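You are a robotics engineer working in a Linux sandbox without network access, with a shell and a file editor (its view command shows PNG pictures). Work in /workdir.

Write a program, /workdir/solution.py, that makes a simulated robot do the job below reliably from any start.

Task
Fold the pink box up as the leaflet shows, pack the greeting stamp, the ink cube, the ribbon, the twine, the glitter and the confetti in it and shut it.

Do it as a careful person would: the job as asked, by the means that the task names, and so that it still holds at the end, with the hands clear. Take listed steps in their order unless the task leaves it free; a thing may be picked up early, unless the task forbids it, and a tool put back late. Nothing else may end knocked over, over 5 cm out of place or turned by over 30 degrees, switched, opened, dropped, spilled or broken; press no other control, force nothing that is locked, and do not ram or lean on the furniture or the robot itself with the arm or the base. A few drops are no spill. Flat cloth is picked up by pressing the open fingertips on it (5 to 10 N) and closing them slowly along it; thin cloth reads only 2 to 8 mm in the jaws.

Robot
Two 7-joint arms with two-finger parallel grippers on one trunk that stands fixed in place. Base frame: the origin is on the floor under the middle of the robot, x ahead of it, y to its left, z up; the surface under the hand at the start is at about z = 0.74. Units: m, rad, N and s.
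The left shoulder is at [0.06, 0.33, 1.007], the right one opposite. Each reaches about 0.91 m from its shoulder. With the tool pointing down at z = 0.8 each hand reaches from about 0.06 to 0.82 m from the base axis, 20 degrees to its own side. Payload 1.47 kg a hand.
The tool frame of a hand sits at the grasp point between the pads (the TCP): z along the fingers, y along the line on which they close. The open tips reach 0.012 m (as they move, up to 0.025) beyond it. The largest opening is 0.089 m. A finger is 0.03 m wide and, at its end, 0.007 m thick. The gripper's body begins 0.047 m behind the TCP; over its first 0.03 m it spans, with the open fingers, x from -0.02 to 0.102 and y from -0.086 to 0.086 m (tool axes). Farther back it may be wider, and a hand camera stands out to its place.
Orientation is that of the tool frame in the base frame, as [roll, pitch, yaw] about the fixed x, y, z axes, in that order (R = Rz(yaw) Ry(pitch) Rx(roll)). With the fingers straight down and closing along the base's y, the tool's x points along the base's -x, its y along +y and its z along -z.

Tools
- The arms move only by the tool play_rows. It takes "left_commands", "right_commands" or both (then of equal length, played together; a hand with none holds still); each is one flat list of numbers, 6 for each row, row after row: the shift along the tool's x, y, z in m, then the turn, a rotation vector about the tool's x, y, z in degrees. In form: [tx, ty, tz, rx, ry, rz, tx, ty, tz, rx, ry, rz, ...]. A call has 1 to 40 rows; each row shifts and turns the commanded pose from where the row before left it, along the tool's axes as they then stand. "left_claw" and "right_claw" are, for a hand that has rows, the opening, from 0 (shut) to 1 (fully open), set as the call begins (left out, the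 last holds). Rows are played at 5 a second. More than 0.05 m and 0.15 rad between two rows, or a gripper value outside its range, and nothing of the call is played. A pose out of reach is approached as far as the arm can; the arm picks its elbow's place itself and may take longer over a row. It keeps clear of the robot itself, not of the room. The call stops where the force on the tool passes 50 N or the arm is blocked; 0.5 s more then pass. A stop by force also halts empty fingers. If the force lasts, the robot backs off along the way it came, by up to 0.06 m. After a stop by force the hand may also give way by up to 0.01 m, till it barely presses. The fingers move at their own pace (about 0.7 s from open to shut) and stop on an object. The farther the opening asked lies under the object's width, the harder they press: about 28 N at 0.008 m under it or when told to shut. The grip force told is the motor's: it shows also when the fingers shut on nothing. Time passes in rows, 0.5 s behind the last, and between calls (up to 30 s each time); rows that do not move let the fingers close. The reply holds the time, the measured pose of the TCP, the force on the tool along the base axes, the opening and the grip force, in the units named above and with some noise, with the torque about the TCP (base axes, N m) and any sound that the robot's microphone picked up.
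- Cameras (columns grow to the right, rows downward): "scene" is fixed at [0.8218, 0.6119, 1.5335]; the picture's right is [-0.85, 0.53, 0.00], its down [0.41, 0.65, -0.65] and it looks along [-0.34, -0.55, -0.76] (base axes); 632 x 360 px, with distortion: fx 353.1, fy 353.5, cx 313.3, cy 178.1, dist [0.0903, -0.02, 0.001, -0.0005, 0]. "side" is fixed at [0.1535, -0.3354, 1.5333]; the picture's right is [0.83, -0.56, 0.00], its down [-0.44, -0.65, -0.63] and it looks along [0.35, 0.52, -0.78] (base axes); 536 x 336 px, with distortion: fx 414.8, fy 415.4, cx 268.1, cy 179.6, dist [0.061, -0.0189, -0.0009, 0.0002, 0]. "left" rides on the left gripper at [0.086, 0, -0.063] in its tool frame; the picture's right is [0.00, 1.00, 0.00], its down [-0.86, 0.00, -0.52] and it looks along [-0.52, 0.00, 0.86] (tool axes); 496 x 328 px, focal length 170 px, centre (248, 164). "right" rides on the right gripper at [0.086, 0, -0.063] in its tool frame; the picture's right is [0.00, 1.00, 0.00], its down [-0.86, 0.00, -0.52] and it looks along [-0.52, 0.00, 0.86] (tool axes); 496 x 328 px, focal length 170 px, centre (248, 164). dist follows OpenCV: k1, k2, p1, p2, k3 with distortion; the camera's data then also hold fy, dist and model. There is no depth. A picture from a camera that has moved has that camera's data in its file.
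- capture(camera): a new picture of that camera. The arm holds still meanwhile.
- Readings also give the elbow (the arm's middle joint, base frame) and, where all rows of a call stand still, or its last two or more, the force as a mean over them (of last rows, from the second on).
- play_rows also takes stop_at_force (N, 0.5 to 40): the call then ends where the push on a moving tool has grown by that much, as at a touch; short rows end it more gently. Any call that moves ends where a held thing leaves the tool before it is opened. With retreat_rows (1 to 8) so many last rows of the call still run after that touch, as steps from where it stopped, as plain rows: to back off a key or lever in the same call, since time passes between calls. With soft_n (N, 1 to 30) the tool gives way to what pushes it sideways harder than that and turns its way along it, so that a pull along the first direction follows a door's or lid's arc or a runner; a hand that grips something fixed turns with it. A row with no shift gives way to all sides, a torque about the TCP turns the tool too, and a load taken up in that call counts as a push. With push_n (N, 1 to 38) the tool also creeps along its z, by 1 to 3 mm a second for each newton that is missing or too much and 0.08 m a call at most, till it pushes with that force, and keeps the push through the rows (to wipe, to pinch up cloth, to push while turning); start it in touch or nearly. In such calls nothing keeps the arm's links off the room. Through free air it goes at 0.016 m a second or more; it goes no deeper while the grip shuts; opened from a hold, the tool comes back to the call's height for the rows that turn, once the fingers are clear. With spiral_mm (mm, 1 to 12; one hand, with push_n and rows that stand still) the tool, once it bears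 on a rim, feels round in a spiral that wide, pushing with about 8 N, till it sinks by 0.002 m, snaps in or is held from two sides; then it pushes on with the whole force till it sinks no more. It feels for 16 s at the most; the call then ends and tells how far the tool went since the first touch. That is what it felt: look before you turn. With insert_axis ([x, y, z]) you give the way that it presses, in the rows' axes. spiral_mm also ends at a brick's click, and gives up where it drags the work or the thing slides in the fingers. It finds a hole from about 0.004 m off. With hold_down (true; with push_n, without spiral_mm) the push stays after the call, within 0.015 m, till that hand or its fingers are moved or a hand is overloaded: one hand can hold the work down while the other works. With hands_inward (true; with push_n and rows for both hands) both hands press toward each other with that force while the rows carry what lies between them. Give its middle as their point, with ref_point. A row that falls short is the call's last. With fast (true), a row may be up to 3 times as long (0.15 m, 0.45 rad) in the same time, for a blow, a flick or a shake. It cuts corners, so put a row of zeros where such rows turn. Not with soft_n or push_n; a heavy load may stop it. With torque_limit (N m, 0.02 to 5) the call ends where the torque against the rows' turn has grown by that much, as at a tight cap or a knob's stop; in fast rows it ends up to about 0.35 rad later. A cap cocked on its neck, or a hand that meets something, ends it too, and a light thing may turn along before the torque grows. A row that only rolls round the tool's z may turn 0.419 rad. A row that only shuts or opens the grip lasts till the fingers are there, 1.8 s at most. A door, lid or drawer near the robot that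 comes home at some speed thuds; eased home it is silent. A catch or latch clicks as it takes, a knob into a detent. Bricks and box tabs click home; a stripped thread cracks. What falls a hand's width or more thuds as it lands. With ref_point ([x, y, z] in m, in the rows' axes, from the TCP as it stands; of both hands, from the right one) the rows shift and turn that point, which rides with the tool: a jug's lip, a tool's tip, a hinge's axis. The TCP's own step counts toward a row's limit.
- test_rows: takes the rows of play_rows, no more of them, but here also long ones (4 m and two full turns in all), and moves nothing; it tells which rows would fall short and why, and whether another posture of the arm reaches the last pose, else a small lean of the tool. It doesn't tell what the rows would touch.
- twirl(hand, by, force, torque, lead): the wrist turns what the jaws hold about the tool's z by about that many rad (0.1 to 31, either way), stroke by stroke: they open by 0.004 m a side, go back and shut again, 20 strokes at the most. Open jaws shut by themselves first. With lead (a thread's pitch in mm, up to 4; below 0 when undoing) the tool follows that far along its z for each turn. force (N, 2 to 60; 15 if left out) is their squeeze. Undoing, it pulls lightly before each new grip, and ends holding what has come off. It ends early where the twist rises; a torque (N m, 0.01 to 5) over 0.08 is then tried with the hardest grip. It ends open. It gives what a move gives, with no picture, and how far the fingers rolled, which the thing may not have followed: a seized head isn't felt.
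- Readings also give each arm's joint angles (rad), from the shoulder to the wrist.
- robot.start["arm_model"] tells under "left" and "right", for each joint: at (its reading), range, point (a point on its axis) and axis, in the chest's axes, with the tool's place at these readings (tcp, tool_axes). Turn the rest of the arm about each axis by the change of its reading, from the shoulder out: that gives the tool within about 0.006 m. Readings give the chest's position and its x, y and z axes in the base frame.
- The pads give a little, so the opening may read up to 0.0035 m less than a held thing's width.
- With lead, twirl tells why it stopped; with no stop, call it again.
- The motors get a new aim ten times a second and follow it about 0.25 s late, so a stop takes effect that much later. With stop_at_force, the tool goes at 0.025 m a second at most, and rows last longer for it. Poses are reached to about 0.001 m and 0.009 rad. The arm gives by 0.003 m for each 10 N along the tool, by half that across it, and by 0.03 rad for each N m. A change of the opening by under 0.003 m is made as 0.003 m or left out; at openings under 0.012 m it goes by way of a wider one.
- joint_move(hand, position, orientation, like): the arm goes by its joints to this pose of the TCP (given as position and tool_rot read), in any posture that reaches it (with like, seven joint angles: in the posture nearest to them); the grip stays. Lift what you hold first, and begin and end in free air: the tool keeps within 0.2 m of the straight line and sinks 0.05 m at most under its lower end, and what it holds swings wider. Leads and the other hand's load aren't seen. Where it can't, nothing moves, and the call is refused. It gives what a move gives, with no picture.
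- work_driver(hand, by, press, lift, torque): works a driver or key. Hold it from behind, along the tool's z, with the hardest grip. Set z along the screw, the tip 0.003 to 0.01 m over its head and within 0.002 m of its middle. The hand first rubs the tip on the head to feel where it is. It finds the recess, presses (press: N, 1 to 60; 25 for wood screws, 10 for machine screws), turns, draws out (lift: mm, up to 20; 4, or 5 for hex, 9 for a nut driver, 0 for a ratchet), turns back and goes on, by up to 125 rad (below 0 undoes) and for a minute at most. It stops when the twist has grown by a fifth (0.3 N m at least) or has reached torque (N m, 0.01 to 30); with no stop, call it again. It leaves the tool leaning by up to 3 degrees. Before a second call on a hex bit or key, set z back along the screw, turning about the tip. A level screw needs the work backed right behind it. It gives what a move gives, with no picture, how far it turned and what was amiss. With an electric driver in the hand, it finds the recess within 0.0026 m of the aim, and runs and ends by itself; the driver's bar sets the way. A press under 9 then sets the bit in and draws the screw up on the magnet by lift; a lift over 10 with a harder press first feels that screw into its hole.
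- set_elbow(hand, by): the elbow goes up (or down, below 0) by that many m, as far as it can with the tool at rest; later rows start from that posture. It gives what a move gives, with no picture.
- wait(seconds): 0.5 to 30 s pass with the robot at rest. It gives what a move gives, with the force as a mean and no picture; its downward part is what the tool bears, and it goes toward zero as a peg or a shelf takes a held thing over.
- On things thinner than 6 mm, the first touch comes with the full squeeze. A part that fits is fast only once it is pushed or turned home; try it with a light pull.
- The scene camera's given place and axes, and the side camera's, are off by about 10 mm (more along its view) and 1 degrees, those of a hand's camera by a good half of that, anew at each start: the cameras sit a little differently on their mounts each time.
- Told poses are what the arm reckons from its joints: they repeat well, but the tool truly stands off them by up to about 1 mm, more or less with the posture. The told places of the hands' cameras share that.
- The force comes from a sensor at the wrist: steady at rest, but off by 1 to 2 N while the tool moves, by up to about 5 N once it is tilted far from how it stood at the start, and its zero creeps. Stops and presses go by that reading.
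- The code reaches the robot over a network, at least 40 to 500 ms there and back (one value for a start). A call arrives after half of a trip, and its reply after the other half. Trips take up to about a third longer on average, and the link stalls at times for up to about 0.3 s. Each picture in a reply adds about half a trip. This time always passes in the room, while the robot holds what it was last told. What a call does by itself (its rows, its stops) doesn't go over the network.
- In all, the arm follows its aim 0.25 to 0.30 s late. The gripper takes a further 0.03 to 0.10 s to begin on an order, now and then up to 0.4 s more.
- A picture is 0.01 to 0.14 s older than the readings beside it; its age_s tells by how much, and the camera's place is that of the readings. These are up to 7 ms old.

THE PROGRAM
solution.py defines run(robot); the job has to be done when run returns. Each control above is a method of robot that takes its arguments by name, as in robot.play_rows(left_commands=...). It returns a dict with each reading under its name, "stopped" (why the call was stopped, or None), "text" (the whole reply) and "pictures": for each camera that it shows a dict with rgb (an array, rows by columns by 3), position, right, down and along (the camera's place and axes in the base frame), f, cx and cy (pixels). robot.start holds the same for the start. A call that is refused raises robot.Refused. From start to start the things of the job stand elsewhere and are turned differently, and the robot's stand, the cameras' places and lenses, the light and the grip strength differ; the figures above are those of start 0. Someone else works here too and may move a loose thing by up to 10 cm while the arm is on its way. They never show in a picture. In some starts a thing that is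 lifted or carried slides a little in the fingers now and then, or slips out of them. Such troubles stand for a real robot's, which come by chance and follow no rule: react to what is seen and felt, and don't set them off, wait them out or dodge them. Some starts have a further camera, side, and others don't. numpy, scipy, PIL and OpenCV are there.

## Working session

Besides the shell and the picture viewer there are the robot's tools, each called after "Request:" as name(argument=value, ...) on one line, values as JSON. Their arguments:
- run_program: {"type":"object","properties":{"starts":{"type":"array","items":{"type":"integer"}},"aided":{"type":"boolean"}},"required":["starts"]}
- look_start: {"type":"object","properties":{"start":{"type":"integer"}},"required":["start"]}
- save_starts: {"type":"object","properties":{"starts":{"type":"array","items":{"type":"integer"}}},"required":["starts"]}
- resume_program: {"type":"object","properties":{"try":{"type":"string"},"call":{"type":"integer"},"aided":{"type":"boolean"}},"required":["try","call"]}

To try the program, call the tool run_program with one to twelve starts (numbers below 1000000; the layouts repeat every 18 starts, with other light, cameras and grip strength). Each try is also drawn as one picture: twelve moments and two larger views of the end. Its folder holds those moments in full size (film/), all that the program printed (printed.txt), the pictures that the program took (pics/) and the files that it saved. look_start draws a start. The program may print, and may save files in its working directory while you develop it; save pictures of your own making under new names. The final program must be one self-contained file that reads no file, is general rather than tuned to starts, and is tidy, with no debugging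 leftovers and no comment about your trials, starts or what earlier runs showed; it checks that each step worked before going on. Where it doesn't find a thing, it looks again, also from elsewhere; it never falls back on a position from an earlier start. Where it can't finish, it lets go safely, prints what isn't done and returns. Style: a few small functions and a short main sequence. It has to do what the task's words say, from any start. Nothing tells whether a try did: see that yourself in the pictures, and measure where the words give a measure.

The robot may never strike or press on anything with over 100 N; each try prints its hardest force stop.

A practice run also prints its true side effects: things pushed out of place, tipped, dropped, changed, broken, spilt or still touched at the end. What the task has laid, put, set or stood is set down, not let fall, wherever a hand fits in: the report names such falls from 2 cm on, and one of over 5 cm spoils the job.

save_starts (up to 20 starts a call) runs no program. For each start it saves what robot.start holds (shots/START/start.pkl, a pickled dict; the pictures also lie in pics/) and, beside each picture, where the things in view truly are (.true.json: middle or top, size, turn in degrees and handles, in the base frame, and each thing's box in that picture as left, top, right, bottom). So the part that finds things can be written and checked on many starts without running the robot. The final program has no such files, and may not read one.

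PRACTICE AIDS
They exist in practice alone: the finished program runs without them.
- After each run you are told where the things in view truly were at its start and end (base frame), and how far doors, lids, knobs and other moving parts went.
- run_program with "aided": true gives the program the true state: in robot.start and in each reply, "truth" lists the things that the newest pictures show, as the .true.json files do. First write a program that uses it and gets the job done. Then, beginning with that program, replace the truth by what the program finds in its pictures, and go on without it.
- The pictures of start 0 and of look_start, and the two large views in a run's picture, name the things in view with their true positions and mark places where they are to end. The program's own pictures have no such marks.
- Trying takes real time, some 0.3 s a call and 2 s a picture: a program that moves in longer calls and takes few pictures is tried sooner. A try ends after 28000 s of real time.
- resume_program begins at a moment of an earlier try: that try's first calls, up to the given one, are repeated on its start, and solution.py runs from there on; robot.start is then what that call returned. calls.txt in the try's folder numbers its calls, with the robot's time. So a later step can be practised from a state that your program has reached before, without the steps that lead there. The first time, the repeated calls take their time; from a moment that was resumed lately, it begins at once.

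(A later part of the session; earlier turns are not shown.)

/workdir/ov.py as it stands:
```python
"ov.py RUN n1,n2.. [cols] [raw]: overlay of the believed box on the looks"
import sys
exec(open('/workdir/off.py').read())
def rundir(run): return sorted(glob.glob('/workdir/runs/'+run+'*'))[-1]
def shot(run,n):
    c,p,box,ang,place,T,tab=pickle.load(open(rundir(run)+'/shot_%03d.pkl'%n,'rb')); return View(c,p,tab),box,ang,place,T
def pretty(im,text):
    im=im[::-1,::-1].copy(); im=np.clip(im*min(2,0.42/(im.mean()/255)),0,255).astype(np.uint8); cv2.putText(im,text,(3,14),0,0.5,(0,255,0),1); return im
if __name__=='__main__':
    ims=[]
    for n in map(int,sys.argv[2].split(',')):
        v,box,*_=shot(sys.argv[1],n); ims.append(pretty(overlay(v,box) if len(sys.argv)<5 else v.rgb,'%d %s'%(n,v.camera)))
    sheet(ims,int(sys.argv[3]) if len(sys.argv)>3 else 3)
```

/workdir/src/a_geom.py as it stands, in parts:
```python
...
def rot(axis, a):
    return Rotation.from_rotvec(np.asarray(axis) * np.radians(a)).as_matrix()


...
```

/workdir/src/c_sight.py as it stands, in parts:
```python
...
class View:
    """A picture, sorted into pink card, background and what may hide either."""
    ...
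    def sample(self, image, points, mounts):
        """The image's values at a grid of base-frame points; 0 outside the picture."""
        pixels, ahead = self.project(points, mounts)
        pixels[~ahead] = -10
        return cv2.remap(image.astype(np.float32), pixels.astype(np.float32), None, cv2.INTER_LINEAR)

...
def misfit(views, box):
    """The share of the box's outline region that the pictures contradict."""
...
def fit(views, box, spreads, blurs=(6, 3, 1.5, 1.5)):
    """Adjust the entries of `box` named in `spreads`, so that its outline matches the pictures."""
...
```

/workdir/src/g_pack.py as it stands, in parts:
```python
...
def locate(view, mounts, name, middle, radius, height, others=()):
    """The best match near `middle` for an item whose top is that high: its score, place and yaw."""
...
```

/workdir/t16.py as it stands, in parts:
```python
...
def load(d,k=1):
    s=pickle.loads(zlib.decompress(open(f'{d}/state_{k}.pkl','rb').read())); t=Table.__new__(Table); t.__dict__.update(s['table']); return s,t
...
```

```bash
cd /workdir; python3 sm.py 045 | cut -c1-900; sed -n '/== 1/,$p' runs/045_start18/log.txt | head -30 | cut -c1-200
```

```text
## start18 |0@0 |1@14 426,223,-42 look26:d139[0,0|0]0.017 look38:d141[1,0|0]0.017 look50:d144[1,1|0]0.018 look62:d146[1,1|0]0.017 look74:d147[1,0|0]0.017 look86:d147[0,1|0]0.017 look98:d78[0,0|0]0.015 look110:d80[0,0|0]0.015 look122:d83[0,0|0]0.015 
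   !FAILED Failed('the flat box could not be moved into place') 

## start20 |0@0 |1@14 522,200,-72 look26:d84[1,-1|0]0.017 look38:d83[1,0|0]0.017 look50:d83[0,0|0]0.018 look62:d83[1,0|1]0.017 |2@74 468,206,-88 (ls82) (lbe93lfe2) 
   !FAILED Failed('the left front ear stands at 2 degrees') 

## start23 |0@0 |1@14 544,278,-25 look38:d71[1,0|0]0.016 look50:d71[1,1|0]0.016 look62:d71[1,0|0]0.016 look74:d71[0,0|0]0.016 look86:d71[1,0|0]0.016 look98:d72[1,0|0]0.016 look110:d71[0,-1|0]0.016 look122:d11[0,-1|0]0.015 
   !FAILED Failed('the flat box could not be moved into place') 

## start24 |0@0 |1@14 601,200,-51 look26:d205[-1,-1|0]0.014 look38:d203[-1,-1|0]0.014 look50:d202[-1,-1|0]0.014 look62:d201[-1,-2|0]0.014 look74:d200[-1,-1|1]0.015 look86:d198[-2,-1|0]0.014 look98:d197[-1,-2|0]0.014 look110:d196[-1,-1|1]0.015 look122:d23[1,13|2]0.058 
   !FAILED Failed('the flat box could not be moved into place') 

## start25 |0@0 |1@14 486,144,-83 |2@26 461,185,-86 (ls82) (lbe92lfe47) |3@63 (rs83) (rbe92rfe49) |4@100 |5@113 (fw18) |6@129 |7@155 |8@167 395,185,-86 (rw89) (lw88) (f64) |9@224 (bw36) (bw31) |10@235 405,181,-87 look249:d3[1,-2|0]0.083  sight 320 conf None |11@338 (bw36) 349:left (l89) |end@356
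## start26 |0@0 |1@14 399,179,-58 look26:d22[1,0|0]0.018 |2@26 444,186,-81 (ls83) (lbe92lfe48) |3@63 (rs83) (rbe91rfe48) |4@100 |5@113 (fw19) |6@129 |7@155 |8@167 395,185,-86 (rw88) (lw88) (f57) |9@224 (bw35) (bw30) |10@235 402,180,-87 look249:d4[1,-1|0]0.086  sight 304 glit ('32,87', 27, '')  sight 320 conf None  sight 324 conf ('32,-394', 27, '') |11@338 (bw35) 348:left 350:left (l90) |end@357
## start27 |0@0 |1@14 426,138,-10 |2@26 409,185,-88 (ls82) (lbe91lfe50) |3@63 (rs83) (rbe94rfe50) |4@100 |5@113 (fw17) |6@129 |7@155 |8@167 375,185,-86 (rw88) (lw88) (f63) |9@224 (bw37) (bw34) |10@235 401,180,-86 look256:d3[0,-1|0]0.074  sight 327 conf None |11@345 (bw36) 356:left (l90) |end@363
## start28 |0@0 |1@14 387,183,-96 look26:d94[0,-1|0]0.018 |2@38 460,185,-86 (ls83) (lbe95lfe47) |3@75 (rs83) (rbe92rfe51) |4@112 |5@125 (fw16) |6@141 |7@169 |8@181 395,185,-86 (rw89) (lw88) (f64) |9@238 (bw37) (bw33) |10@249 404,178,-86 look263:d3[0,-3|0]0.103  sight 318 glit ('92,15', 27, '')  sight 334 conf None  sight 338 conf ('155,-282', 27, '') |11@352 (bw36) 363:left (l89) |end@370
## start29 |0@0 |1@14 514,91,-75 look26:d129[-1,0|0]0.013 look38:d130[-2,0|0]0.013 |2@50 465,184,-86 (ls83) (lbe93lfe49) |3@87 (rs83) (rbe91rfe48) |4@124 |5@137 (fw17) |6@153 |7@179 |8@191 395,185,-86 (rw88) (lw88) (f65) |9@248 (bw37) (bw33) |10@259 432,179,-86 271:left  sight 277 gree None  sight 279 gree None  sight 279 conf None  sight 279 ink None  sight 279 ribb None  sight 279 twin None  sight 279 glit None  sight 281 gree None  sight 281 conf None  sight 281 ribb None  sight 281 twin None  sight 281 glit None  sight 283 gree None  sight 285 gree None  sight 285 conf None  sight 285 ink None  sight 285 ribb None  sight 285 twin None  sight 285 glit None  sight 287 gree None  sight 287 conf None  sight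 287 ribb None  sight 287 twin None  sight 287 glit None 
   !FAILED Failed('the greeting stamp was not found') 

## start32 |0@0 |1@14 538,252,-15 look26:d228[0,-1|0]0.017 look50:d121[-1,-1|0]0.016 look62:d122[-2,-1|-1]0.016 |2@74 463,184,-85 (ls81) 97:left 99:left (lbe96lfe50) |3@113 (rs79) (rbe92rfe50) |4@150 |5@163 (fw17) |6@179 |7@205 |8@217 395,185,-86 (rw88) look259:d1[-4,1|0]0.038 (lw88) look271:d1[-4,1|0]0.031 (f66) |9@274 (bw33) (bw31) |10@285 405,178,-86 look299:d2[-1,-1|0]0.090 look331:d2[-2,-1|0]0.073  sight 370 conf None |11@388 (bw35) 396:left 
   !  LOOK FAILED  405L  406R  [-2,-61|1] mis 0.457
 
   !FAILED Failed('the box does not look as it should') 

== 1 move it into place (call 14, t=18) at 426,223,-42 [1,1|0]
15 L -134,19,113 w44 q-0.2,-0.6,0.2,2.9,0.3,0.8,0.6 R 134,20,113 w44 q0.5,0.9,0.5,1.1,-0.3,1.3,0.1 [1,1|0]
  look   8R  10L  11R  13L  14R  16L  17R  d1 [0,1|0] mis 0.010 0.5s
18 L -134,20,10 R 134,20,10
19 L -133,21,3 STOP
20 R 134,20,3 STOP
21 L -122,20,7 R 122,20,7
22 L -23,94,7 q-0.2,0.2,0.2,2.5,0.1,0.5,-0.0 R 150,-76,7 q0.4,0.6,0.3,1.8,-0.2,0.6,0.8
23 L -133,19,133 R 133,20,134 [-40,-30|44]
24 L -128,100,256 q-0.2,0.0,0.2,1.8,-0.0,1.3,0.0 R 189,47,256 q0.3,0.3,0.4,1.5,-0.1,1.3,0.7
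  look  25L  26R  d139 [0,0|0] mis 0.017 1.6s
27 L -136,20,112 w44 q-0.3,-0.6,0.2,2.9,0.3,0.8,0.6 R 134,20,111 w44
  look  28L  29R  d1 [0,1|0] mis 0.010 0.5s
30 L -134,21,9 R 133,20,9 q0.5,1.0,0.5,1.1,-0.3,1.1,0.1
31 L -133,21,3 STOP
32 R 134,20,3 STOP
33 L -123,20,7 R 122,20,7 [-2,1|0]
34 L -25,94,7 q-0.2,0.2,0.2,2.5,0.1,0.5,-0.0 R 151,-77,7 q0.4,0.6,0.3,1.8,-0.2,0.6,0.7
35 L -134,19,133 R 133,20,134 [-41,-31|44]
36 L -129,98,256 q-0.2,0.0,0.2,1.8,-0.0,1.3,0.0 R 189,48,256 q0.3,0.3,0.4,1.5,-0.1,1.3,0.7
  look  37L  38R  d141 [1,0|0] mis 0.017 1.7s
39 L -135,20,113 w44 q-0.3,-0.7,0.3,2.9,0.3,0.8,0.6 R 134,20,113 w44
  look  40L  41R  d1 [0,1|0] mis 0.010 0.4s
42 L -134,20,10 R 134,20,8 q0.5,1.0,0.4,1.1,-0.3,1.1,0.1
43 L -133,20,3 STOP
44 R 134,20,3 STOP
45 L -122,20,7 R 121,20,7 [-3,1|0]
46 L -22,94,8 q-0.2,0.2,0.3,2.5,0.1,0.5,-0.0 R 153,-77,8 q0.4,0.6,0.3,1.8,-0.2,0.7,0.7
47 L -133,20,133 R 134,19,133 [-44,-33|44]
48 L -128,99,257 q-0.2,0.0,0.3,1.8,-0.0,1.3,0.0 R 189,46,257 q0.3,0.3,0.3,1.5,-0.1,1.3,0.7
```

```bash
cd /workdir; for s in 25 27 26 28 29 32 20 23; do echo "## $s"; sed -n '/== 1/,/== 2/p' runs/045_start$s/log.txt | grep -A3 'R .*STOP' | grep -v '^--' | grep -v STOP | sed -E 's/ q[-0-9.,]+//g' | head -12| cut -c1-120; done; echo OLD; for s in 043_start19 043_start33 044_start35 044_start31 044_start27; do echo "## $s"; sed -n '/== 1/,/== 2/p' runs/$s/log.txt | grep -A3 'R .*STOP' | grep -v '^--' | sed -E 's/ q[-0-9.,]+//g' | head -8| cut -c1-160; done
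```

```text
## 25
21 L -125,20,7 F-5,0,-1 R 126,20,6 e3,0,-1 F6,0,0 [1,0|0]
22 L -168,8,7 e-3,1,0 F-5,0,-1 R 81,-8,6 e3,0,-2 F6,-1,0 [-44,-20|-3 t1]
23 L -133,20,133 R 133,20,134 [0,0|0]
244 R 456,253,13
245 R 456,253,11 w28
246 R 456,252,64 gre(455,251,70)
253 R 4,-21,7 w35
254 R 190,0,100
255 R 383,198,107 w74
260 R 383,197,13
261 R 383,197,11 w34
262 R 383,196,63 ink(383,195,70)
## 27
21 L -125,20,10 e-3,0,-2 F-5,1,0 R 127,18,13 e4,-2,1 F5,0,0 [0,-1|0]
22 L -30,170,12 e0,3,1 F-1,5,0 R 21,-76,9 e1,-4,-2 F1,-5,-1 [-25,44|-78 t1]
23 L -133,20,137 R 134,19,137 [0,0|0]
243 R 375,172,99
244 R 328,60,222 w89
246 R 337,175,105 w68
251 R 337,176,13
252 R 337,177,11 w28
253 R 337,176,63 gre(338,176,70)
260 R 3,-21,6 w35
261 R 191,0,100
262 R 287,150,106 w74
## 26
21 L -125,19,6 e-3,-1,-1 F-6,0,0 R 127,21,7 e4,1,0 F6,-1,0
22 L -75,126,7 R 141,11,7 [19,42|-23]
23 L -134,20,133 R 133,20,133 [-1,-11|5]
244 R 489,74,13
245 R 489,74,11 w28
246 R 490,74,63 gre(491,73,70)
253 R 4,-22,6 w35
254 R 190,-1,100
255 R 406,98,108 w74
260 R 406,99,14
261 R 406,99,11 w34
262 R 406,99,65 ink(406,98,71)
## 28
21 L -122,20,6 R 122,21,7 [-4,-1|-1]
22 L -134,71,7 R 107,114,7
23 L -134,21,133 R 133,20,133 [-6,-74|-11]
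33 L -125,20,7 e-3,-1,0 F-6,0,0 R 127,20,5 e5,0,-2 F7,0,0 [1,-1|0]
34 L -134,68,6 e-3,-1,-1 F-5,-1,0 R 113,116,6 e4,1,-1 F5,1,0 [-7,71|11]
35 L -133,20,133 R 134,20,133 [1,-1|0]
258 R 441,126,14
259 R 441,126,11 w44
260 R 441,126,63 gre(439,125,71)
267 R 4,-23,7 w51
268 R 190,-1,100
269 R 431,212,107 w74
## 29
21 L -122,20,8 R 122,19,7
22 L -220,18,7 R 20,-29,7
23 L -133,20,134 R 133,19,133 [97,42|11]
33 L -122,20,7 R 122,20,7
34 L -221,18,7 R 19,-27,7
35 L -133,20,134 R 133,19,132 [98,42|11]
45 L -125,20,7 e-3,0,-1 F-5,0,0 R 127,20,6 e5,0,-1 F5,0,0 [1,-1|0]
46 L -225,20,8 e-2,1,0 F-5,1,-1 R 22,-28,6 e5,-1,-2 F5,-1,-1 [-105,-25|-11]
47 L -133,20,134 R 133,19,132 [0,-1|0]
268 R 368,216,14
269 R 368,216,11 w44
270 R 367,216,64 gre(366,216,70)
## 32
21 L 15,248,6 R 15,-138,11 [-1,5|0]
22 L 140,35,6 R -113,-255,11 [0,1|-2]
23 L 15,259,131 R 15,-149,137 [-66,131|40]
33 L 14,253,12 e-1,5,1 F-1,6,0 R 16,-142,9 e1,-4,-3 F0,-6,0 [-1,0|1]
34 L 172,73,14 e2,4,2 F3,5,0 R -83,-230,9 e-3,-3,-2 F-4,-5,0 [-4,-109|-40]
35 L 15,259,136 R 15,-149,137 [-1,1|0]
45 L -123,20,6 R 121,20,7
46 L -158,60,7 R 56,-59,7
47 L -133,20,133 R 133,20,132 [44,43|29]
57 L -122,20,7 R 122,21,7 [-2,1|0]
58 L -157,61,6 R 57,-59,6 [-3,0|0]
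59 L -133,20,133 R 134,20,132 [44,42|29]
## 20
21 L -122,20,7 R 122,20,6 [-2,0|0]
22 L -134,5,7 R 101,-63,6
23 L -133,20,133 R 133,20,132 [8,51|16]
33 L -122,19,7 R 122,20,6 [-2,0|0]
34 L -133,5,7 R 102,-63,6
35 L -133,19,133 R 134,19,131 [8,51|16]
45 L -122,20,7 R 122,20,5 [-1,-1|0]
46 L -133,6,7 R 102,-63,6
47 L -133,20,133 R 134,20,132 [8,50|16]
57 L -122,20,7 R 122,20,6 [-1,0|0]
58 L -134,7,7 R 102,-61,6
59 L -133,20,133 R 134,20,131 [8,50|17]
## 23
21 L 13,253,8 e-2,5,1 F-1,6,0 R 16,-142,8 e1,-3,-3 F0,-6,0 [0,1|0]
22 L 21,135,8 e0,5,2 F2,6,0 R -126,-232,9 e-1,-3,-2 F-2,-6,0 [-87,-94|-22]
23 L 15,259,133 R 15,-149,137 [-1,1|-1]
33 L -122,20,7 R 122,20,6 [-1,0|0]
34 L -90,86,7 R 121,-38,6
35 L -133,20,133 R 133,19,131 [-1,-9|31]
45 L -122,20,7 R 122,20,6
46 L -90,87,7 R 120,-38,6
47 L -133,20,134 R 133,20,133 [-1,-8|31]
57 L -122,20,6 R 122,20,7 [-2,1|0]
58 L -91,88,7 R 119,-38,7
59 L -133,20,132 R 134,20,132 [-2,-9|31]
OLD
## 043_start19
20 R 162,20,-1 STOP
21 L -154,20,0 F-4,0,1 R 156,20,-1 e3,0,0 F3,0,0 [1,1|0]
22 L -195,129,0 F-3,1,0 R 71,-31,-1 e2,-1,0 F3,-2,1 [-72,33|-31]
23 L -161,21,130 R 161,21,129 [0,1|0]
241 R 326,34,7 STOP
242 R 326,34,12
243 R 325,34,10 w28
244 R 326,34,64 gre(326,32,71)
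## 043_start33
20 R 163,20,0 STOP
21 L -155,20,1 F-3,0,0 R 154,20,0 F3,0,1 [-1,0|0]
22 L -164,-92,0 F-3,-1,0 R 125,17,0 F4,1,1 [-12,-57|21]
23 L -161,20,131 R 161,20,130 [0,-1|0]
32 R 165,19,0 STOP
33 L -154,20,0 F-3,0,0 R 155,21,0 F3,0,2 [0,-1|0]
34 L -152,59,1 F-3,0,0 R 157,61,0 F3,-1,2 [2,39|0]
35 L -161,19,130 R 160,20,130 [0,-1|0]
## 044_start35
20 R 15,-178,4 STOP
21 L 15,281,6 F-1,3,0 R 16,-172,6 e1,-3,-1 F0,-3,0
22 L 189,90,8 e1,2,1 F3,2,0 R -203,-137,5 e-2,-1,-2 F-4,-2,0 [-63,-37|-60]
23 L 16,287,134 R 15,-177,134 [0,0|0]
32 R 164,20,0 STOP
33 L -154,20,2 F-3,0,0 R 155,19,2 [0,-1|0]
34 L -172,95,3 R 93,-59,3 F-1,-1,3 [-46,0|-28]
35 L -161,20,130 R 162,20,129 [5,1|2]
## 044_start31
20 R -163,-40,4 STOP
21 L 154,-39,1 F3,0,0 R -155,-40,4 e-2,0,-3 F-4,0,0 [0,1|0]
22 L 33,-94,3 R -267,-38,6 [-61,-13|-8]
23 L 161,-40,129 R -161,-40,134 [45,22|3]
32 R -14,-178,0 STOP
33 L -16,280,1 F0,5,0 R -16,-173,1 e-1,-4,-2 F0,-5,0 [0,-2|0]
34 L 186,111,3 R -234,-46,3 F1,-1,2 [-47,-5|-48]
35 L -15,287,129 R -15,-178,130 [13,19|21]
## 044_start27
20 R 163,20,4 STOP
21 L -159,21,4 R 158,19,4 STOP stopped in row 5 (left hand): the force on the tool passed its limit a
FAILED Failed('a move was stopped (stopped in row 5 (left hand): the force on the tool passed its limit at 50 N (the readings are from after the stop); the comm
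```

```bash
cd /workdir; sed -n '/== 11/,$p' runs/045_start32/log.txt | cut -c1-260; echo; sed -n '/== 11/,$p' runs/045_start28/log.txt | cut -c1-260; echo;  sed -n '/== 10/,$p' runs/045_start29/log.txt | head -24 | cut -c1-260; python3 ov.py 045_start20 110,111
```

```text
== 11 shut the lid (call 388, t=714) at 404,176,-86 [-1,1|0]
389 L 2,267,173 e2,0,3 w69 q-0.0,0.6,0.4,1.4,-0.2,1.2,2.0 R 0,-88,125 w0 q0.6,0.4,0.7,2.0,-0.8,0.9,-1.4
  look  390L  391R  d3 [-1,0|1] mis 0.054 back wall:35 0.5s
392 R 0,-82,33 [-1,1|1]
393 L 0,268,69 e0,-1,-3
394 L 0,89,128 con(-64,28,18) gli(61,-17,15) gre(7,-19,15) ink(-7,28,18) bw=88 l=6 twi(56,28,18) [-2,3|1 t4]
395 L 0,40,60 F0,3,7 q-0.1,0.4,0.5,2.0,-0.0,1.2,2.0 con(-64,27,12) gli(61,-19,12) gre(7,-21,12) ink(-7,27,12) l=43 rbe=96 twi(56,26,12) [-1,1|1]
396 R 0,-111,87 gli(61,-23,12) ink(-7,23,12) rib(-60,-27,12) [-1,-3|1] STOP stopped in row 6 (left hand): the held thing left the tool; the comman
397 R 0,-64,64 con(-64,22,12) gre(6,-26,12) twi(56,21,12) [-2,-5|1]
398 R 0,-55,65
399 L 0,40,53 e0,2,3 F0,2,8
400 R 0,-85,74
401 L 0,40,39 e0,2,3 F-1,2,8 lbe=99 l=50 rbe=99
402 wait
403 L -1,43,55 con(-64,-12,12) gli(61,-58,12) gre(7,-60,12) ink(-7,-12,12) bw=84 lbe=94 l=37 rbe=90 rib(-60,-63,12) twi(56,-12,12) [-1,-39|1]
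404 L -1,100,194 R 1,-133,163 con(-63,-34,12) gli(62,-80,12) gre(7,-82,12) ink(-6,-34,12) l=26 rib(-59,-85,12) twi(57,-35,12) [-2,-61|1]
  LOOK FAILED  405L  406R  [-2,-61|1] mis 0.457
FAILED Failed('the box does not look as it should') 

== 11 shut the lid (call 352, t=775) at 405,179,-86 [-2,-1|0]
353 L 0,266,170 w69 q-0.1,0.6,0.4,1.4,-0.2,1.2,2.0 R 0,-88,124 w0 q0.7,0.4,0.6,2.0,-0.8,0.9,-1.4
  look  354L  355R  d4 [1,-3|0] mis 0.051 back wall:36 0.5s
356 R 0,-82,34 gli(-61,28,12) ink(-3,30,12) twi(58,27,12) [1,0|0]
357 L 1,267,75
358 L 0,91,129 con(63,-18,14) gli(-62,28,17) gre(2,-21,15) ink(-3,30,17) l=6 rib(-59,-21,15) twi(58,27,17) [1,1|0 t3]
359 L 0,39,60 F1,1,2 q-0.2,0.4,0.5,2.0,-0.0,1.2,2.0 gli(-62,27,12) gre(2,-22,12) ink(-3,29,12) bw=90 l=66 rib(-59,-22,12) twi(58,26,12) [1,0|0]
360 R 0,-65,63 F0,-4,1 bw=87 l=70 lf=98 [1,1|0]
361 R 0,-58,64 F0,-5,1 gli(-61,31,12) ink(-3,33,12) lf=109 rib(-59,-18,12) twi(58,30,12) [1,4|0]
362 L 0,43,54 e0,5,5 F-2,4,10 lbe=89 l=77 lf=104
363 R 0,-85,75 gli(-61,28,12) ink(-2,28,12) lf=93 rib(-58,-22,12) twi(59,25,12) [2,1|0] STOP stopped in row 3 (left hand): the held thing left the tool; the comman
364 R 0,-85,75
365 L 1,39,38 e1,2,3 F1,-1,3 l=89 lf=90
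366 wait
367 L 1,45,56 e1,2,1
368 L 0,101,197 R 0,-133,163
  look  369L  370R  d3 [1,-1|0] mis 0.027 lid:89 0.6s
== end (call 370, t=813) [1,-1|0]

== 10 pack the supplies (call 259, t=498) at 432,179,-86 [-2,1|0]
260 L -200,60,200 q-0.5,-0.1,0.3,2.2,0.2,1.1,-0.3
261 R 434,154,222 w89 q0.2,0.3,-0.0,1.6,0.0,1.2,-1.9
263 R 368,216,111 w84
  sight 264 gree ('0,-1', 27, 0)
265 R 368,216,34 w64
266 R 368,216,15
267 R 368,217,8 STOP
268 R 368,216,14
269 R 368,216,11 w44
270 R 367,216,64 gre(366,216,70)
271 R 190,9,63 gre(191,9,9) STOP stopped in row 13 (right hand): the held thing left the tool; the comm
272 R 190,11,64
273 R 4,-23,63
  look  262R  264R  274R  d2 [-2,-1|0] mis 0.020 0.2s
275 R 4,-22,63
276 R 434,153,222 w89
  sight 277 gree None
278 R -9,-24,222 w89
  sight 279 gree None
  sight 279 conf None
  sight 279 ink  None
  sight 279 ribb None
  sight 279 twin None
```

View /workdir/v/a.png

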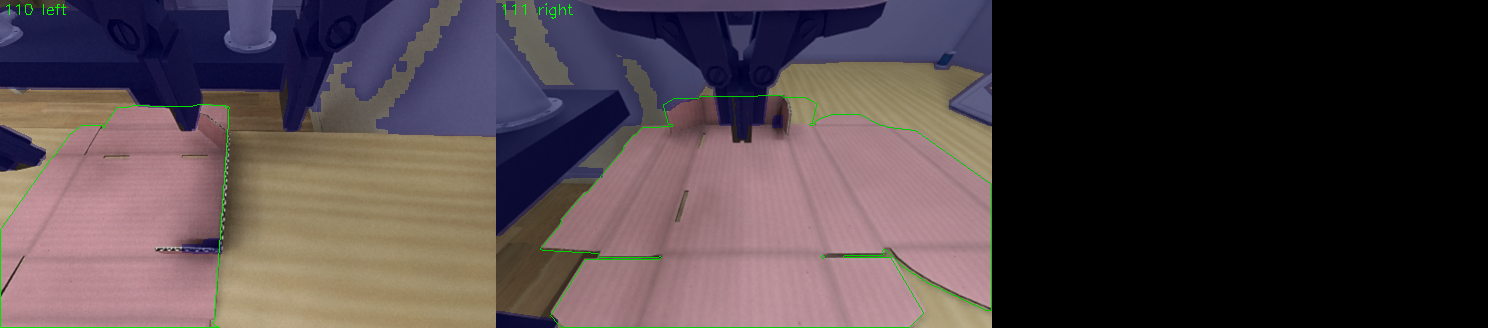

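```bash
cd /workdir; for r in 045_start32 045_start28 045_start27 045_start26 045_start25 045_start29 044_start21 044_start31 044_start35 043_start19 043_start33 043_start34; do echo "$r: rlw $(grep -o 'rlw=[0-9-]*' runs/$r/log.txt | cut -d= -f2 | tr '\n' ' ') | llw $(grep -o 'llw=[0-9-]*' runs/$r/log.txt | cut -d= -f2| tr '\n' ' ') | lf $(grep -o ' lf=[0-9-]*' runs/$r/log.txt | cut -d= -f2| tr '\n' ' ')| rbe $(grep -o 'rbe=[0-9-]*' runs/$r/log.txt | cut -d= -f2| tail -4 | tr '\n' ' ')"; done; sed -n '/== 8/,/== 9/p' runs/045_start32/log.txt | sed -E 's/ q[-0-9.,]+//g' | head -32 | cut -c1-150; python3 ov.py 045_start32 390,391,405,406 2 raw
```

```text
045_start32: rlw 43 17 87 144 66  | llw 48 20 99 152 87  | lf 5 52 23 100 111 75 63 | rbe 90 96 99 90 
045_start28: rlw 42 17 88 146 85  | llw 45 19 98 149 86  | lf 5 50 22 98 108 74 62 98 109 104 93 90 | rbe 156 172 149 91 
045_start27: rlw 41 16 95 148 85  | llw 47 20 99 152 88  | lf 6 54 24 101 110 76 63 102 115 93 89 | rbe 159 172 150 92 
045_start26: rlw 44 17 89 146 84  | llw 46 18 98 149 86  | lf 5 53 23 101 59 56 100 114 110 94 89 | rbe 158 172 149 89 
045_start25: rlw 44 18 88 147 85  | llw 44 18 97 149 152 86  | lf 4 52 22 101 110 75 62 100 115 94 89 | rbe 158 172 151 89 
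045_start29: rlw 42 16 88 145 84  | llw 47 20 98 152 87  | lf 5 52 23 101 110 75 63 | rbe 159 172 151 90 
044_start21: rlw 44 17 95 146 84  | llw 47 20 99 151 86  | lf 7 54 23 102 112 76 63 101 115 93 89 | rbe 158 172 151 89 
044_start31: rlw 44 18 94 148 85  | llw 49 21 101 152 88  | lf 5 53 23 101 111 75 63 101 116 94 90 | rbe 159 172 150 91 
044_start35: rlw 44 18 96 148 85  | llw 45 18 98 151 87  | lf 5 53 23 100 113 76 64 101 114 94 89 | rbe 172 149 92 89 
043_start19: rlw 44 17 95 147 84  | llw 48 20 100 151 86  | lf 5 52 22 100 110 74 62 98 111 93 88 | rbe 160 172 150 90 
043_start33: rlw 43 17 95 148 85  | llw 45 18 98 150 86  | lf 5 50 21 98 109 74 62 101 119 94 88 | rbe 157 172 149 89 
043_start34: rlw 42 16 95 148 85  | llw 47 19 99 152 87  | lf 4 50 21 98 109 72 61 99 119 94 88 | rbe 159 172 152 90 
== 8 crease the wings and the flap (call 217, t=395) at 395,185,-86 
218 L -129,150,202 R 190,-41,200
219 L -31,192,114 w0 R 150,196,131 bw=38 [0,2|0 t38]
  look  220L  221R  d4 [-2,0|-1 t38] mis 0.020 0.4s
222 L -31,192,12
223 L -30,191,7 STOP
224 L -30,191,6 e2,6,12 F1,1,17
225 L -30,191,6 e2,6,12 F0,-5,29
  look  226R  d2 [-1,-1|-1 t38] mis 0.024 0.2s
227 R 150,209,10 w0
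228 R 151,209,3 STOP
229 R 141,210,3 e6,1,1 F8,-4,5
230 R 129,210,29 e8,1,0 F11,-4,4 rlw=43
231 R 150,209,6 rlw=17 [-1,0|-1 t38]
232 R 106,211,33 e2,2,4 F3,0,5 rlw=87 [0,0|0 t38]
233 R 79,210,21 e-1,1,5 F1,1,4 rlw=144
234 wait
235 R 123,209,30 e0,0,5 F2,-3,7 rlw=66
236 R 139,210,115
  look  237R  d2 [-1,0|0 t38] mis 0.042 right wing:88 0.2s
238 L -30,191,7 e-1,0,-3 F-2,-2,6
239 L -30,190,28 e-1,0,-6
240 L -29,189,88
241 L -150,195,130 R 9,170,113 w0
  look  242R  243L  d2 [-1,1|0 t38] mis 0.035 0.4s
244 R 8,170,11
245 R 8,170,5 STOP
246 R 10,169,4 e-4,5,12 F-4,4,11 [-1,0|0 t38]
247 R 10,169,3 e-4,4,11 F3,-3,26
  look  248L  d3 [-3,0|0 t38] mis 0.034 0.2s
249 L -150,195,6 w0
250 L -150,194,0 STOP
```

View /workdir/v/a.png

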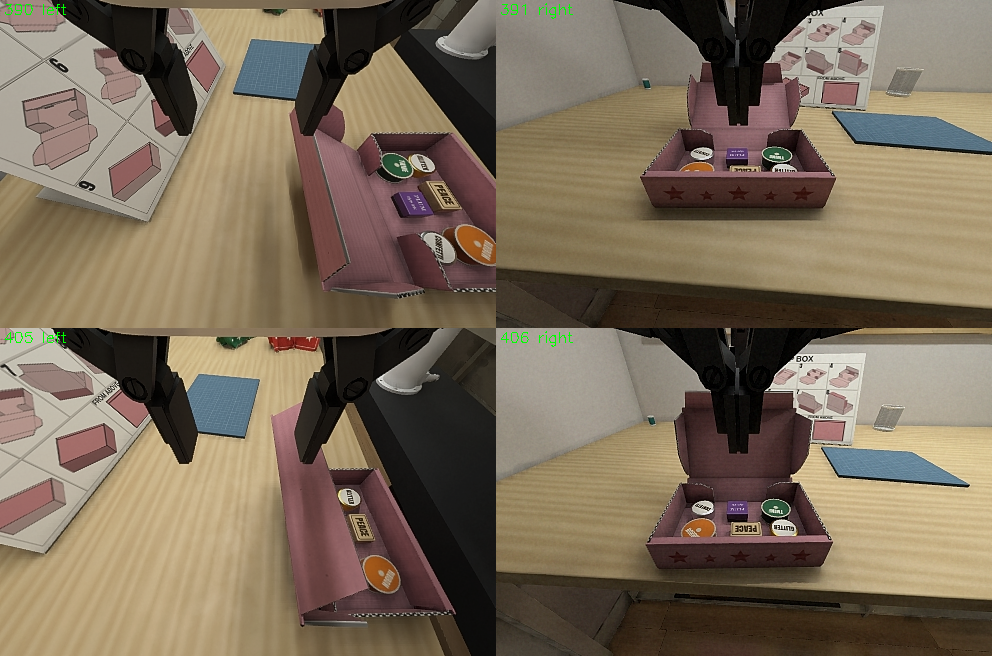

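```bash
cd /workdir; for s in 28 26 29; do sed -n '/== 8/,/== 9/p' runs/045_start$s/log.txt | sed -E 's/ q[-0-9.,]+//g' | sed -n 11,21p | cut -c1-150; done;  sed -n '/== 8/,/== 9/p' runs/044_start35/log.txt | sed -E 's/ q[-0-9.,]+//g' | sed -n 11,21p | cut -c1-150;python3 ov.py 045_start32 237,226 2 raw
```

```text
192 R 150,209,4 STOP
193 R 142,210,4 e6,0,1 F8,-3,6
194 R 130,210,29 e9,1,0 F12,-4,5 rlw=42
195 R 149,209,5 rlw=17
196 R 106,211,33 e2,1,3 F3,-1,5 rlw=88 [0,1|1 t40]
197 R 79,210,20 e-1,1,3 F1,0,5 rlw=146
198 wait
199 R 123,209,23 rlw=85
200 R 137,209,113
  look  201R  d3 [-1,0|0 t40] mis 0.036 right wing:89 0.3s
202 L -31,192,7 e-1,1,-3 F0,0,4
178 R 150,209,4 STOP
179 R 142,210,4 e6,1,1 F9,-4,6
180 R 130,211,30 e9,2,0 F10,-4,4 rlw=44
181 R 149,210,6 rlw=17
182 R 106,212,34 e1,2,4 F3,0,4 rlw=89 [-1,2|0 t38]
183 R 79,211,21 e-1,2,4 F1,0,4 rlw=146
184 wait
185 R 123,209,25 rlw=84
186 R 138,209,115
  look  187R  d4 [-3,1|-1 t38] mis 0.033 right wing:88 0.3s
188 L -30,193,6 e-1,1,-3 F-1,-1,6
202 R 150,210,4 STOP
203 R 141,210,4 e5,0,1 F8,-5,6
204 R 129,210,28 e8,1,0 F11,-5,4 rlw=42
205 R 149,209,5 rlw=16
206 R 106,211,34 e2,1,4 F3,-1,4 rlw=88 [0,0|0 t39]
207 R 79,210,21 e-1,1,4 F1,1,4 rlw=145
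208 wait
209 R 123,209,25 rlw=84
210 R 138,210,114
  look  211R  d2 [-1,0|0 t39] mis 0.032 right wing:88 0.3s
212 L -31,193,7 e0,1,-3 F-2,-1,4
188 R 150,194,0 STOP
189 R 143,196,0 e7,1,1 F9,-4,6
190 R 131,197,27 e9,2,1 F11,-4,6 rlw=44 [1,1|0 t39]
191 R 150,195,2 rlw=18
192 R 108,197,26 e4,2,0 F3,1,0 rlw=96
193 R 83,197,15 e3,2,1 F4,-1,2 rlw=148
194 wait [1,2|0 t39]
195 R 124,195,21 rlw=85
196 R 138,196,110
  look  197R  d3 [1,1|0 t39] mis 0.020 right wing:90 0.2s
198 L -29,191,7 e-1,1,-3 F-2,-2,7
```

View /workdir/v/a.png

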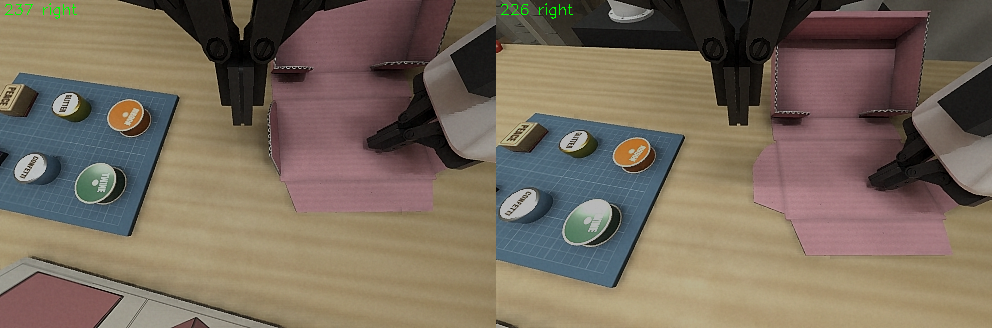

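```bash
cd /workdir; cat t16.py; cat ov.py; cat > t17.py <<'E'
import sys,glob,pickle,re
exec(''.join(open(f).read() for f in sorted(glob.glob('src/*.py'))))
def shot(run,n):
    c,pic,box,ang,tp,T,tab=pickle.load(open('runs/%s/shot_%03d.pkl'%(run,n),'rb')); return View(c,pic,tab),box,ang,tp,T
if __name__=='__main__':
  for run,n in (('045_start32',237),('045_start28',201),('045_start26',187),('045_start29',211)):
    v,box,ang,tp,T=shot(run,n)
    b=fit([v],{**box,'right wing':80},{'x':5,'y':5,'yaw':2})
    print(run,ang['rlw'],[(a,round(misfit([v],{**b,'right wing':a}),4)) for a in range(50,111,10)])
E
python3 t17.py
```

```text
import sys,glob,pickle,zlib
exec(''.join(open(f).read() for f in sorted(glob.glob('src/*.py'))))
def load(d,k=1):
    s=pickle.loads(zlib.decompress(open(f'{d}/state_{k}.pkl','rb').read())); t=Table.__new__(Table); t.__dict__.update(s['table']); return s,t
if __name__=='__main__':
  for d in sorted(glob.glob('runs/04[34]*')):
    s,t=load(d); print(d[-7:],'edge',t.edge,[best_place(t,st).tolist() for st in (FOLDING,ON_LID,PACKING)])
"ov.py RUN n1,n2.. [cols] [raw]: overlay of the believed box on the looks"
import sys
exec(open('/workdir/off.py').read())
def rundir(run): return sorted(glob.glob('/workdir/runs/'+run+'*'))[-1]
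def shot(run,n):
    c,p,box,ang,place,T,tab=pickle.load(open(rundir(run)+'/shot_%03d.pkl'%n,'rb')); return View(c,p,tab),box,ang,place,T
def pretty(im,text):
    im=im[::-1,::-1].copy(); im=np.clip(im*min(2,0.42/(im.mean()/255)),0,255).astype(np.uint8); cv2.putText(im,text,(3,14),0,0.5,(0,255,0),1); return im
if __name__=='__main__':
    ims=[]
    for n in map(int,sys.argv[2].split(',')):
        v,box,*_=shot(sys.argv[1],n); ims.append(pretty(overlay(v,box) if len(sys.argv)<5 else v.rgb,'%d %s'%(n,v.camera)))
    sheet(ims,int(sys.argv[3]) if len(sys.argv)>3 else 3)
045_start32 66.5 [(50, np.float32(0.0544)), (60, np.float32(0.0428)), (70, np.float32(0.03)), (80, np.float32(0.0403)), (90, np.float32(0.0413)), (100, np.float32(0.0414)), (110, np.float32(0.0416))]
045_start28 85.0 [(50, np.float32(0.0723)), (60, np.float32(0.0626)), (70, np.float32(0.05)), (80, np.float32(0.0364)), (90, np.float32(0.0363)), (100, np.float32(0.0362)), (110, np.float32(0.0361))]
045_start26 84.1 [(50, np.float32(0.0681)), (60, np.float32(0.059)), (70, np.float32(0.0481)), (80, np.float32(0.0344)), (90, np.float32(0.0329)), (100, np.float32(0.0328)), (110, np.float32(0.0326))]
045_start29 83.7 [(50, np.float32(0.0691)), (60, np.float32(0.0596)), (70, np.float32(0.0476)), (80, np.float32(0.0334)), (90, np.float32(0.0324)), (100, np.float32(0.0323)), (110, np.float32(0.0322))]
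```

```bash
cd /workdir; python3 ov.py 045_start29 277,279,281,283,285,287 3 raw; sed -n '/== 10/,$p' runs/045_start29/log.txt | tail -32 | grep -v None | cut -c1-150
```

```text
275 R 4,-22,63
276 R 434,153,222 w89
278 R -9,-24,222 w89
280 R 212,63,222 w89
282 R 447,184,221 w89
284 R -23,9,221 w89 q0.8,0.7,0.2,1.0,-0.1,1.4,-0.3
286 R 211,99,224 w89
FAILED Failed('the greeting stamp was not found') 
```

View /workdir/v/a.png

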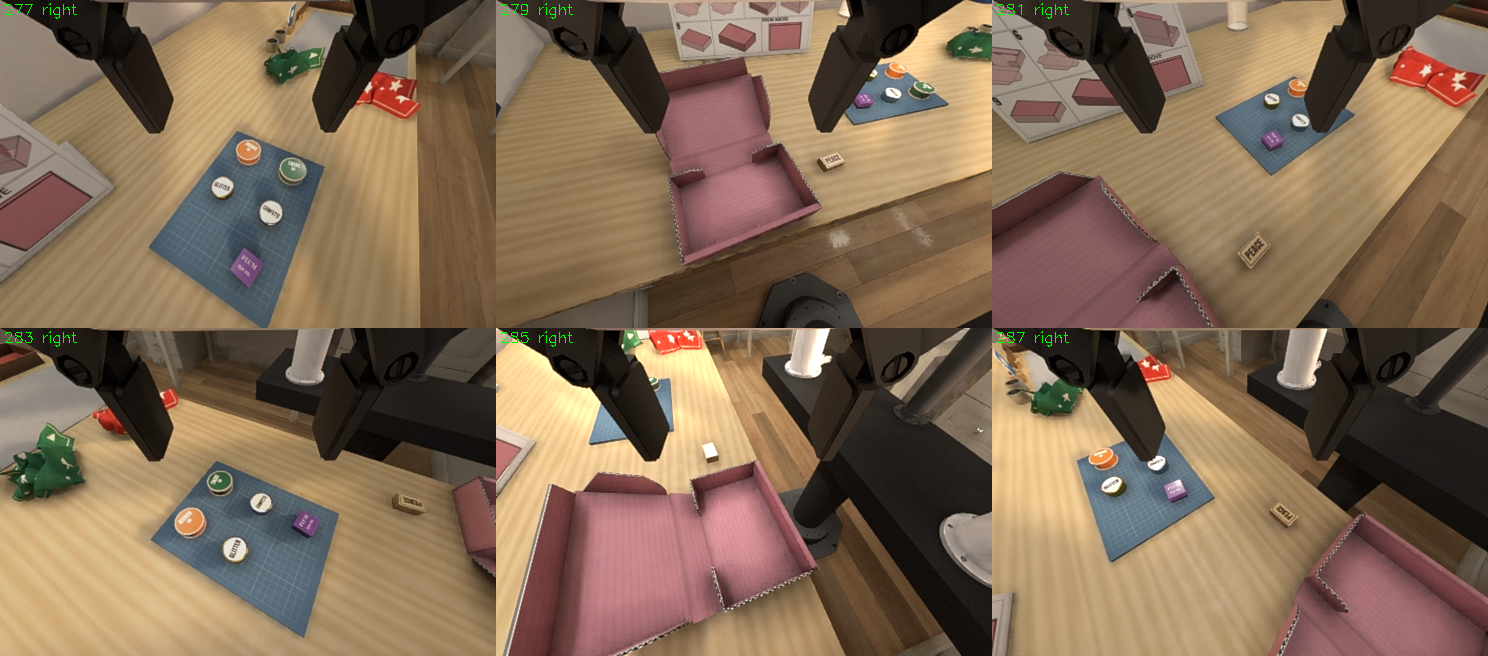

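```bash
cd /workdir; cat t11.py; cat > t18.py <<'E'
exec(open('t17.py').read().split('if __name')[0])
for n in (279,281,283,285,287):
    v,box,ang,tp,T=shot('045_start29',n); c=np.array(T['greeting stamp']['centre'])*1000
    for h in (27,19):
        s,p,y=locate(v,box,'greeting stamp',c,20,h); s2,p2,y2=locate(v,box,'greeting stamp',np.array([531,-40,0.]),150,h)
        print(n,h,round(s,2),(p-c).round(),y,'| wide',round(s2,2),(p2-c).round())
E
python3 t18.py
```

```text
exec(open('/workdir/ov.py').read().split('if __name__')[0]); exec(open('src/g_pack.py').read()); NAMES=list(ITEMS)
import sys
def mk(d): v=View.__new__(View); v.__dict__.update(d); return v
C=[(n,mk(d),b,T) for n,d,b,T in pickle.load(open('v/items.pkl','rb'))]
for name in NAMES:
    good=[];bad=[];t=time.time();k=0
    for i,(n,v,box,T) in enumerate(C):
        if name not in T: continue
        c=np.array(T[name]['centre'])*1000; mid=np.mean([np.array(T[m]['centre'])*1000 for m in NAMES if m in T and T[m]['centre'][2]>.756],0)
        if np.linalg.norm((mid-v.position)[:2])>0.8*(v.position[2]-767): continue
        s,p,yaw=locate(v,box,name,mid,170,27); k+=1
        e=np.linalg.norm((p-c)[:2]); sym=ITEMS[name][2]; ey=(yaw-T[name]['yaw']+sym/2)%sym-sym/2 if sym else 0
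        if e<8: good.append((s,e,abs(ey)))
        else:
            near=min(NAMES,key=lambda m:np.linalg.norm(np.array(T[m]['centre'])*1000-p) if m in T else 999)
            bad.append('%d/%d:%.2f(true %.2f)%s%d'%(i,n,s,locate(v,box,name,c,4,27)[0],near[:3],np.linalg.norm((np.array(T[near]['centre'])*1000-p)[:2])))
    g=np.array(good); print(name,len(g),'%.2fs'%((time.time()-t)/k),*[np.round(np.percentile(g[:,k],[0,15,50,85,100]),2).tolist() for k in range(3)],'\n   ',*bad)
279 27 0.48 [-7.  7. 18.] 96 | wide 0.48 [-7.  7. 18.]
279 19 0.5 [-3.  0. 10.] 96 | wide 0.5 [-3.  0. 10.]
281 27 0.36 [ 0.  0. 18.] 96 | wide 0.36 [ 0.  0. 18.]
281 19 0.38 [ 0. -1. 10.] 96 | wide 0.38 [ 0. -1. 10.]
283 27 0.35 [11. -7. 18.] 92 | wide 0.4 [101.  81.  18.]
283 19 0.4 [ 4. -2. 10.] 92 | wide 0.41 [96. 90. 10.]
285 27 0.59 [ 0.  7. 18.] 96 | wide 0.59 [ 0.  7. 18.]
285 19 0.65 [ 0. -1. 10.] 96 | wide 0.65 [ 0. -1. 10.]
287 27 0.41 [12.  2. 18.] 96 | wide 0.41 [12.  2. 18.]
287 19 0.44 [ 8.  1. 10.] 96 | wide 0.44 [ 8.  1. 10.]
```

```bash
cd /workdir; cat > t18.py <<'E'
exec(open('t17.py').read().split('if __name')[0])
ims=[]
for run,n in [('045_start29',n) for n in (262,264,279,281,283,285,287)]+[('045_start28',253),('045_start26',239),('045_start27',247)]:
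    try: v,box,ang,tp,T=shot(run,n)
    except: continue
    t=T['greeting stamp']; c=np.array(t['centre'])*1000
    o=(np.indices((200,200)).transpose(1,2,0)-100)*.4
    g=c+9*Z+np.insert(o,2,0,2)@rot(Z,t['yaw']+90).T
    im=np.clip(v.sample(v.rgb,g,box)*1.3,0,255).astype(np.uint8); cv2.rectangle(im,(45,65),(155,135),(0,255,0),1); ims.append(im)
ims+= [ims[0]*0]*(10-len(ims))
cv2.imwrite('v/a.png',np.vstack([np.hstack(ims[:5]),np.hstack(ims[5:])])[...,::-1])
E
python3 t18.py
```

```text
(no output)
```

View /workdir/v/a.png

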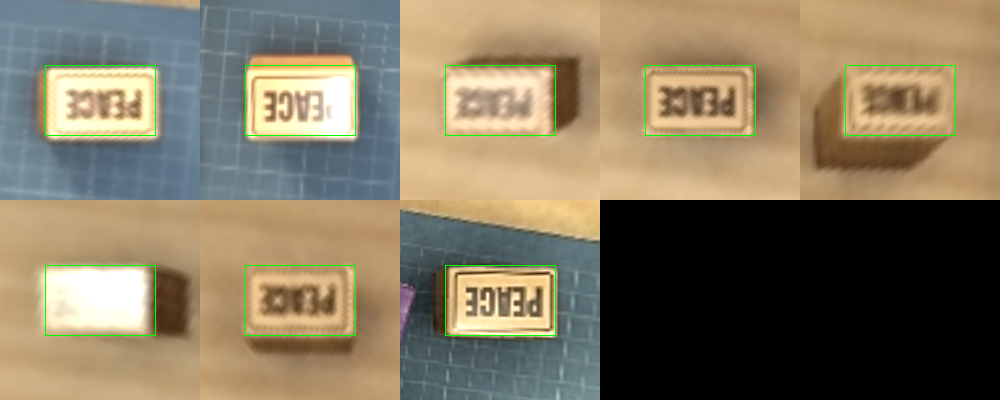

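```bash
cd /workdir; for d in runs/04[1-5]*; do echo "$d $(grep -c '== 1[01]' $d/log.txt) $(grep -oE '(^[0-9]+ .*| look .*| sight .*) (gre|ink|rib|twi|gli|con)\([0-9-]+,[0-9-]+,(1[67]|9)\)' $d/log.txt | grep -vE 'bw=|l=|\((-?[0-9]|-?[0-9][0-9]),(-?[0-9]|-?[0-9][0-9]),' | cut -c1-100 | tr '\n' ';') $(grep -hE 'sight' $d/log.txt | grep -E "'(-?[0-9]{2,}|-?[0-9]+,-?[0-9]{2,})" | grep -v 'glit\|conf' | tr '\n' ';')"; done 2>/dev/null | grep -v ' 0  $'
```

```text
runs/041_start22 2 240 R 536,128,35 w54 ink(505,85,17);241 R 536,129,15 ink(499,76,17); 
runs/043_start19 2  
runs/043_start21 0 34 L 131,143,2 e2,2,2 F2,3,0 R -186,-182,4 F-2,-2,0 q0.7,0.4,0.2,2.3,0.4,0.5,1.4 con(8,-281,17) gli(; 
runs/043_start33 2  
runs/043_start34 2  
runs/044_start21 2  
runs/044_start24 2 301 R 293,261,35 w68 twi(245,224,17);302 R 293,260,15 twi(233,217,17); 
runs/044_start31 2  
runs/044_start35 2  
runs/045_start25 2  
runs/045_start26 2  
runs/045_start27 2 241 R 376,173,36 w48 q0.4,0.5,-0.1,1.9,0.1,0.8,-1.7 gre(357,175,17);242 R 375,172,27 gre(337,176,17); 
runs/045_start28 2  
runs/045_start29 1 271 R 190,9,63 gre(191,9,9); 
runs/045_start32 2  
```

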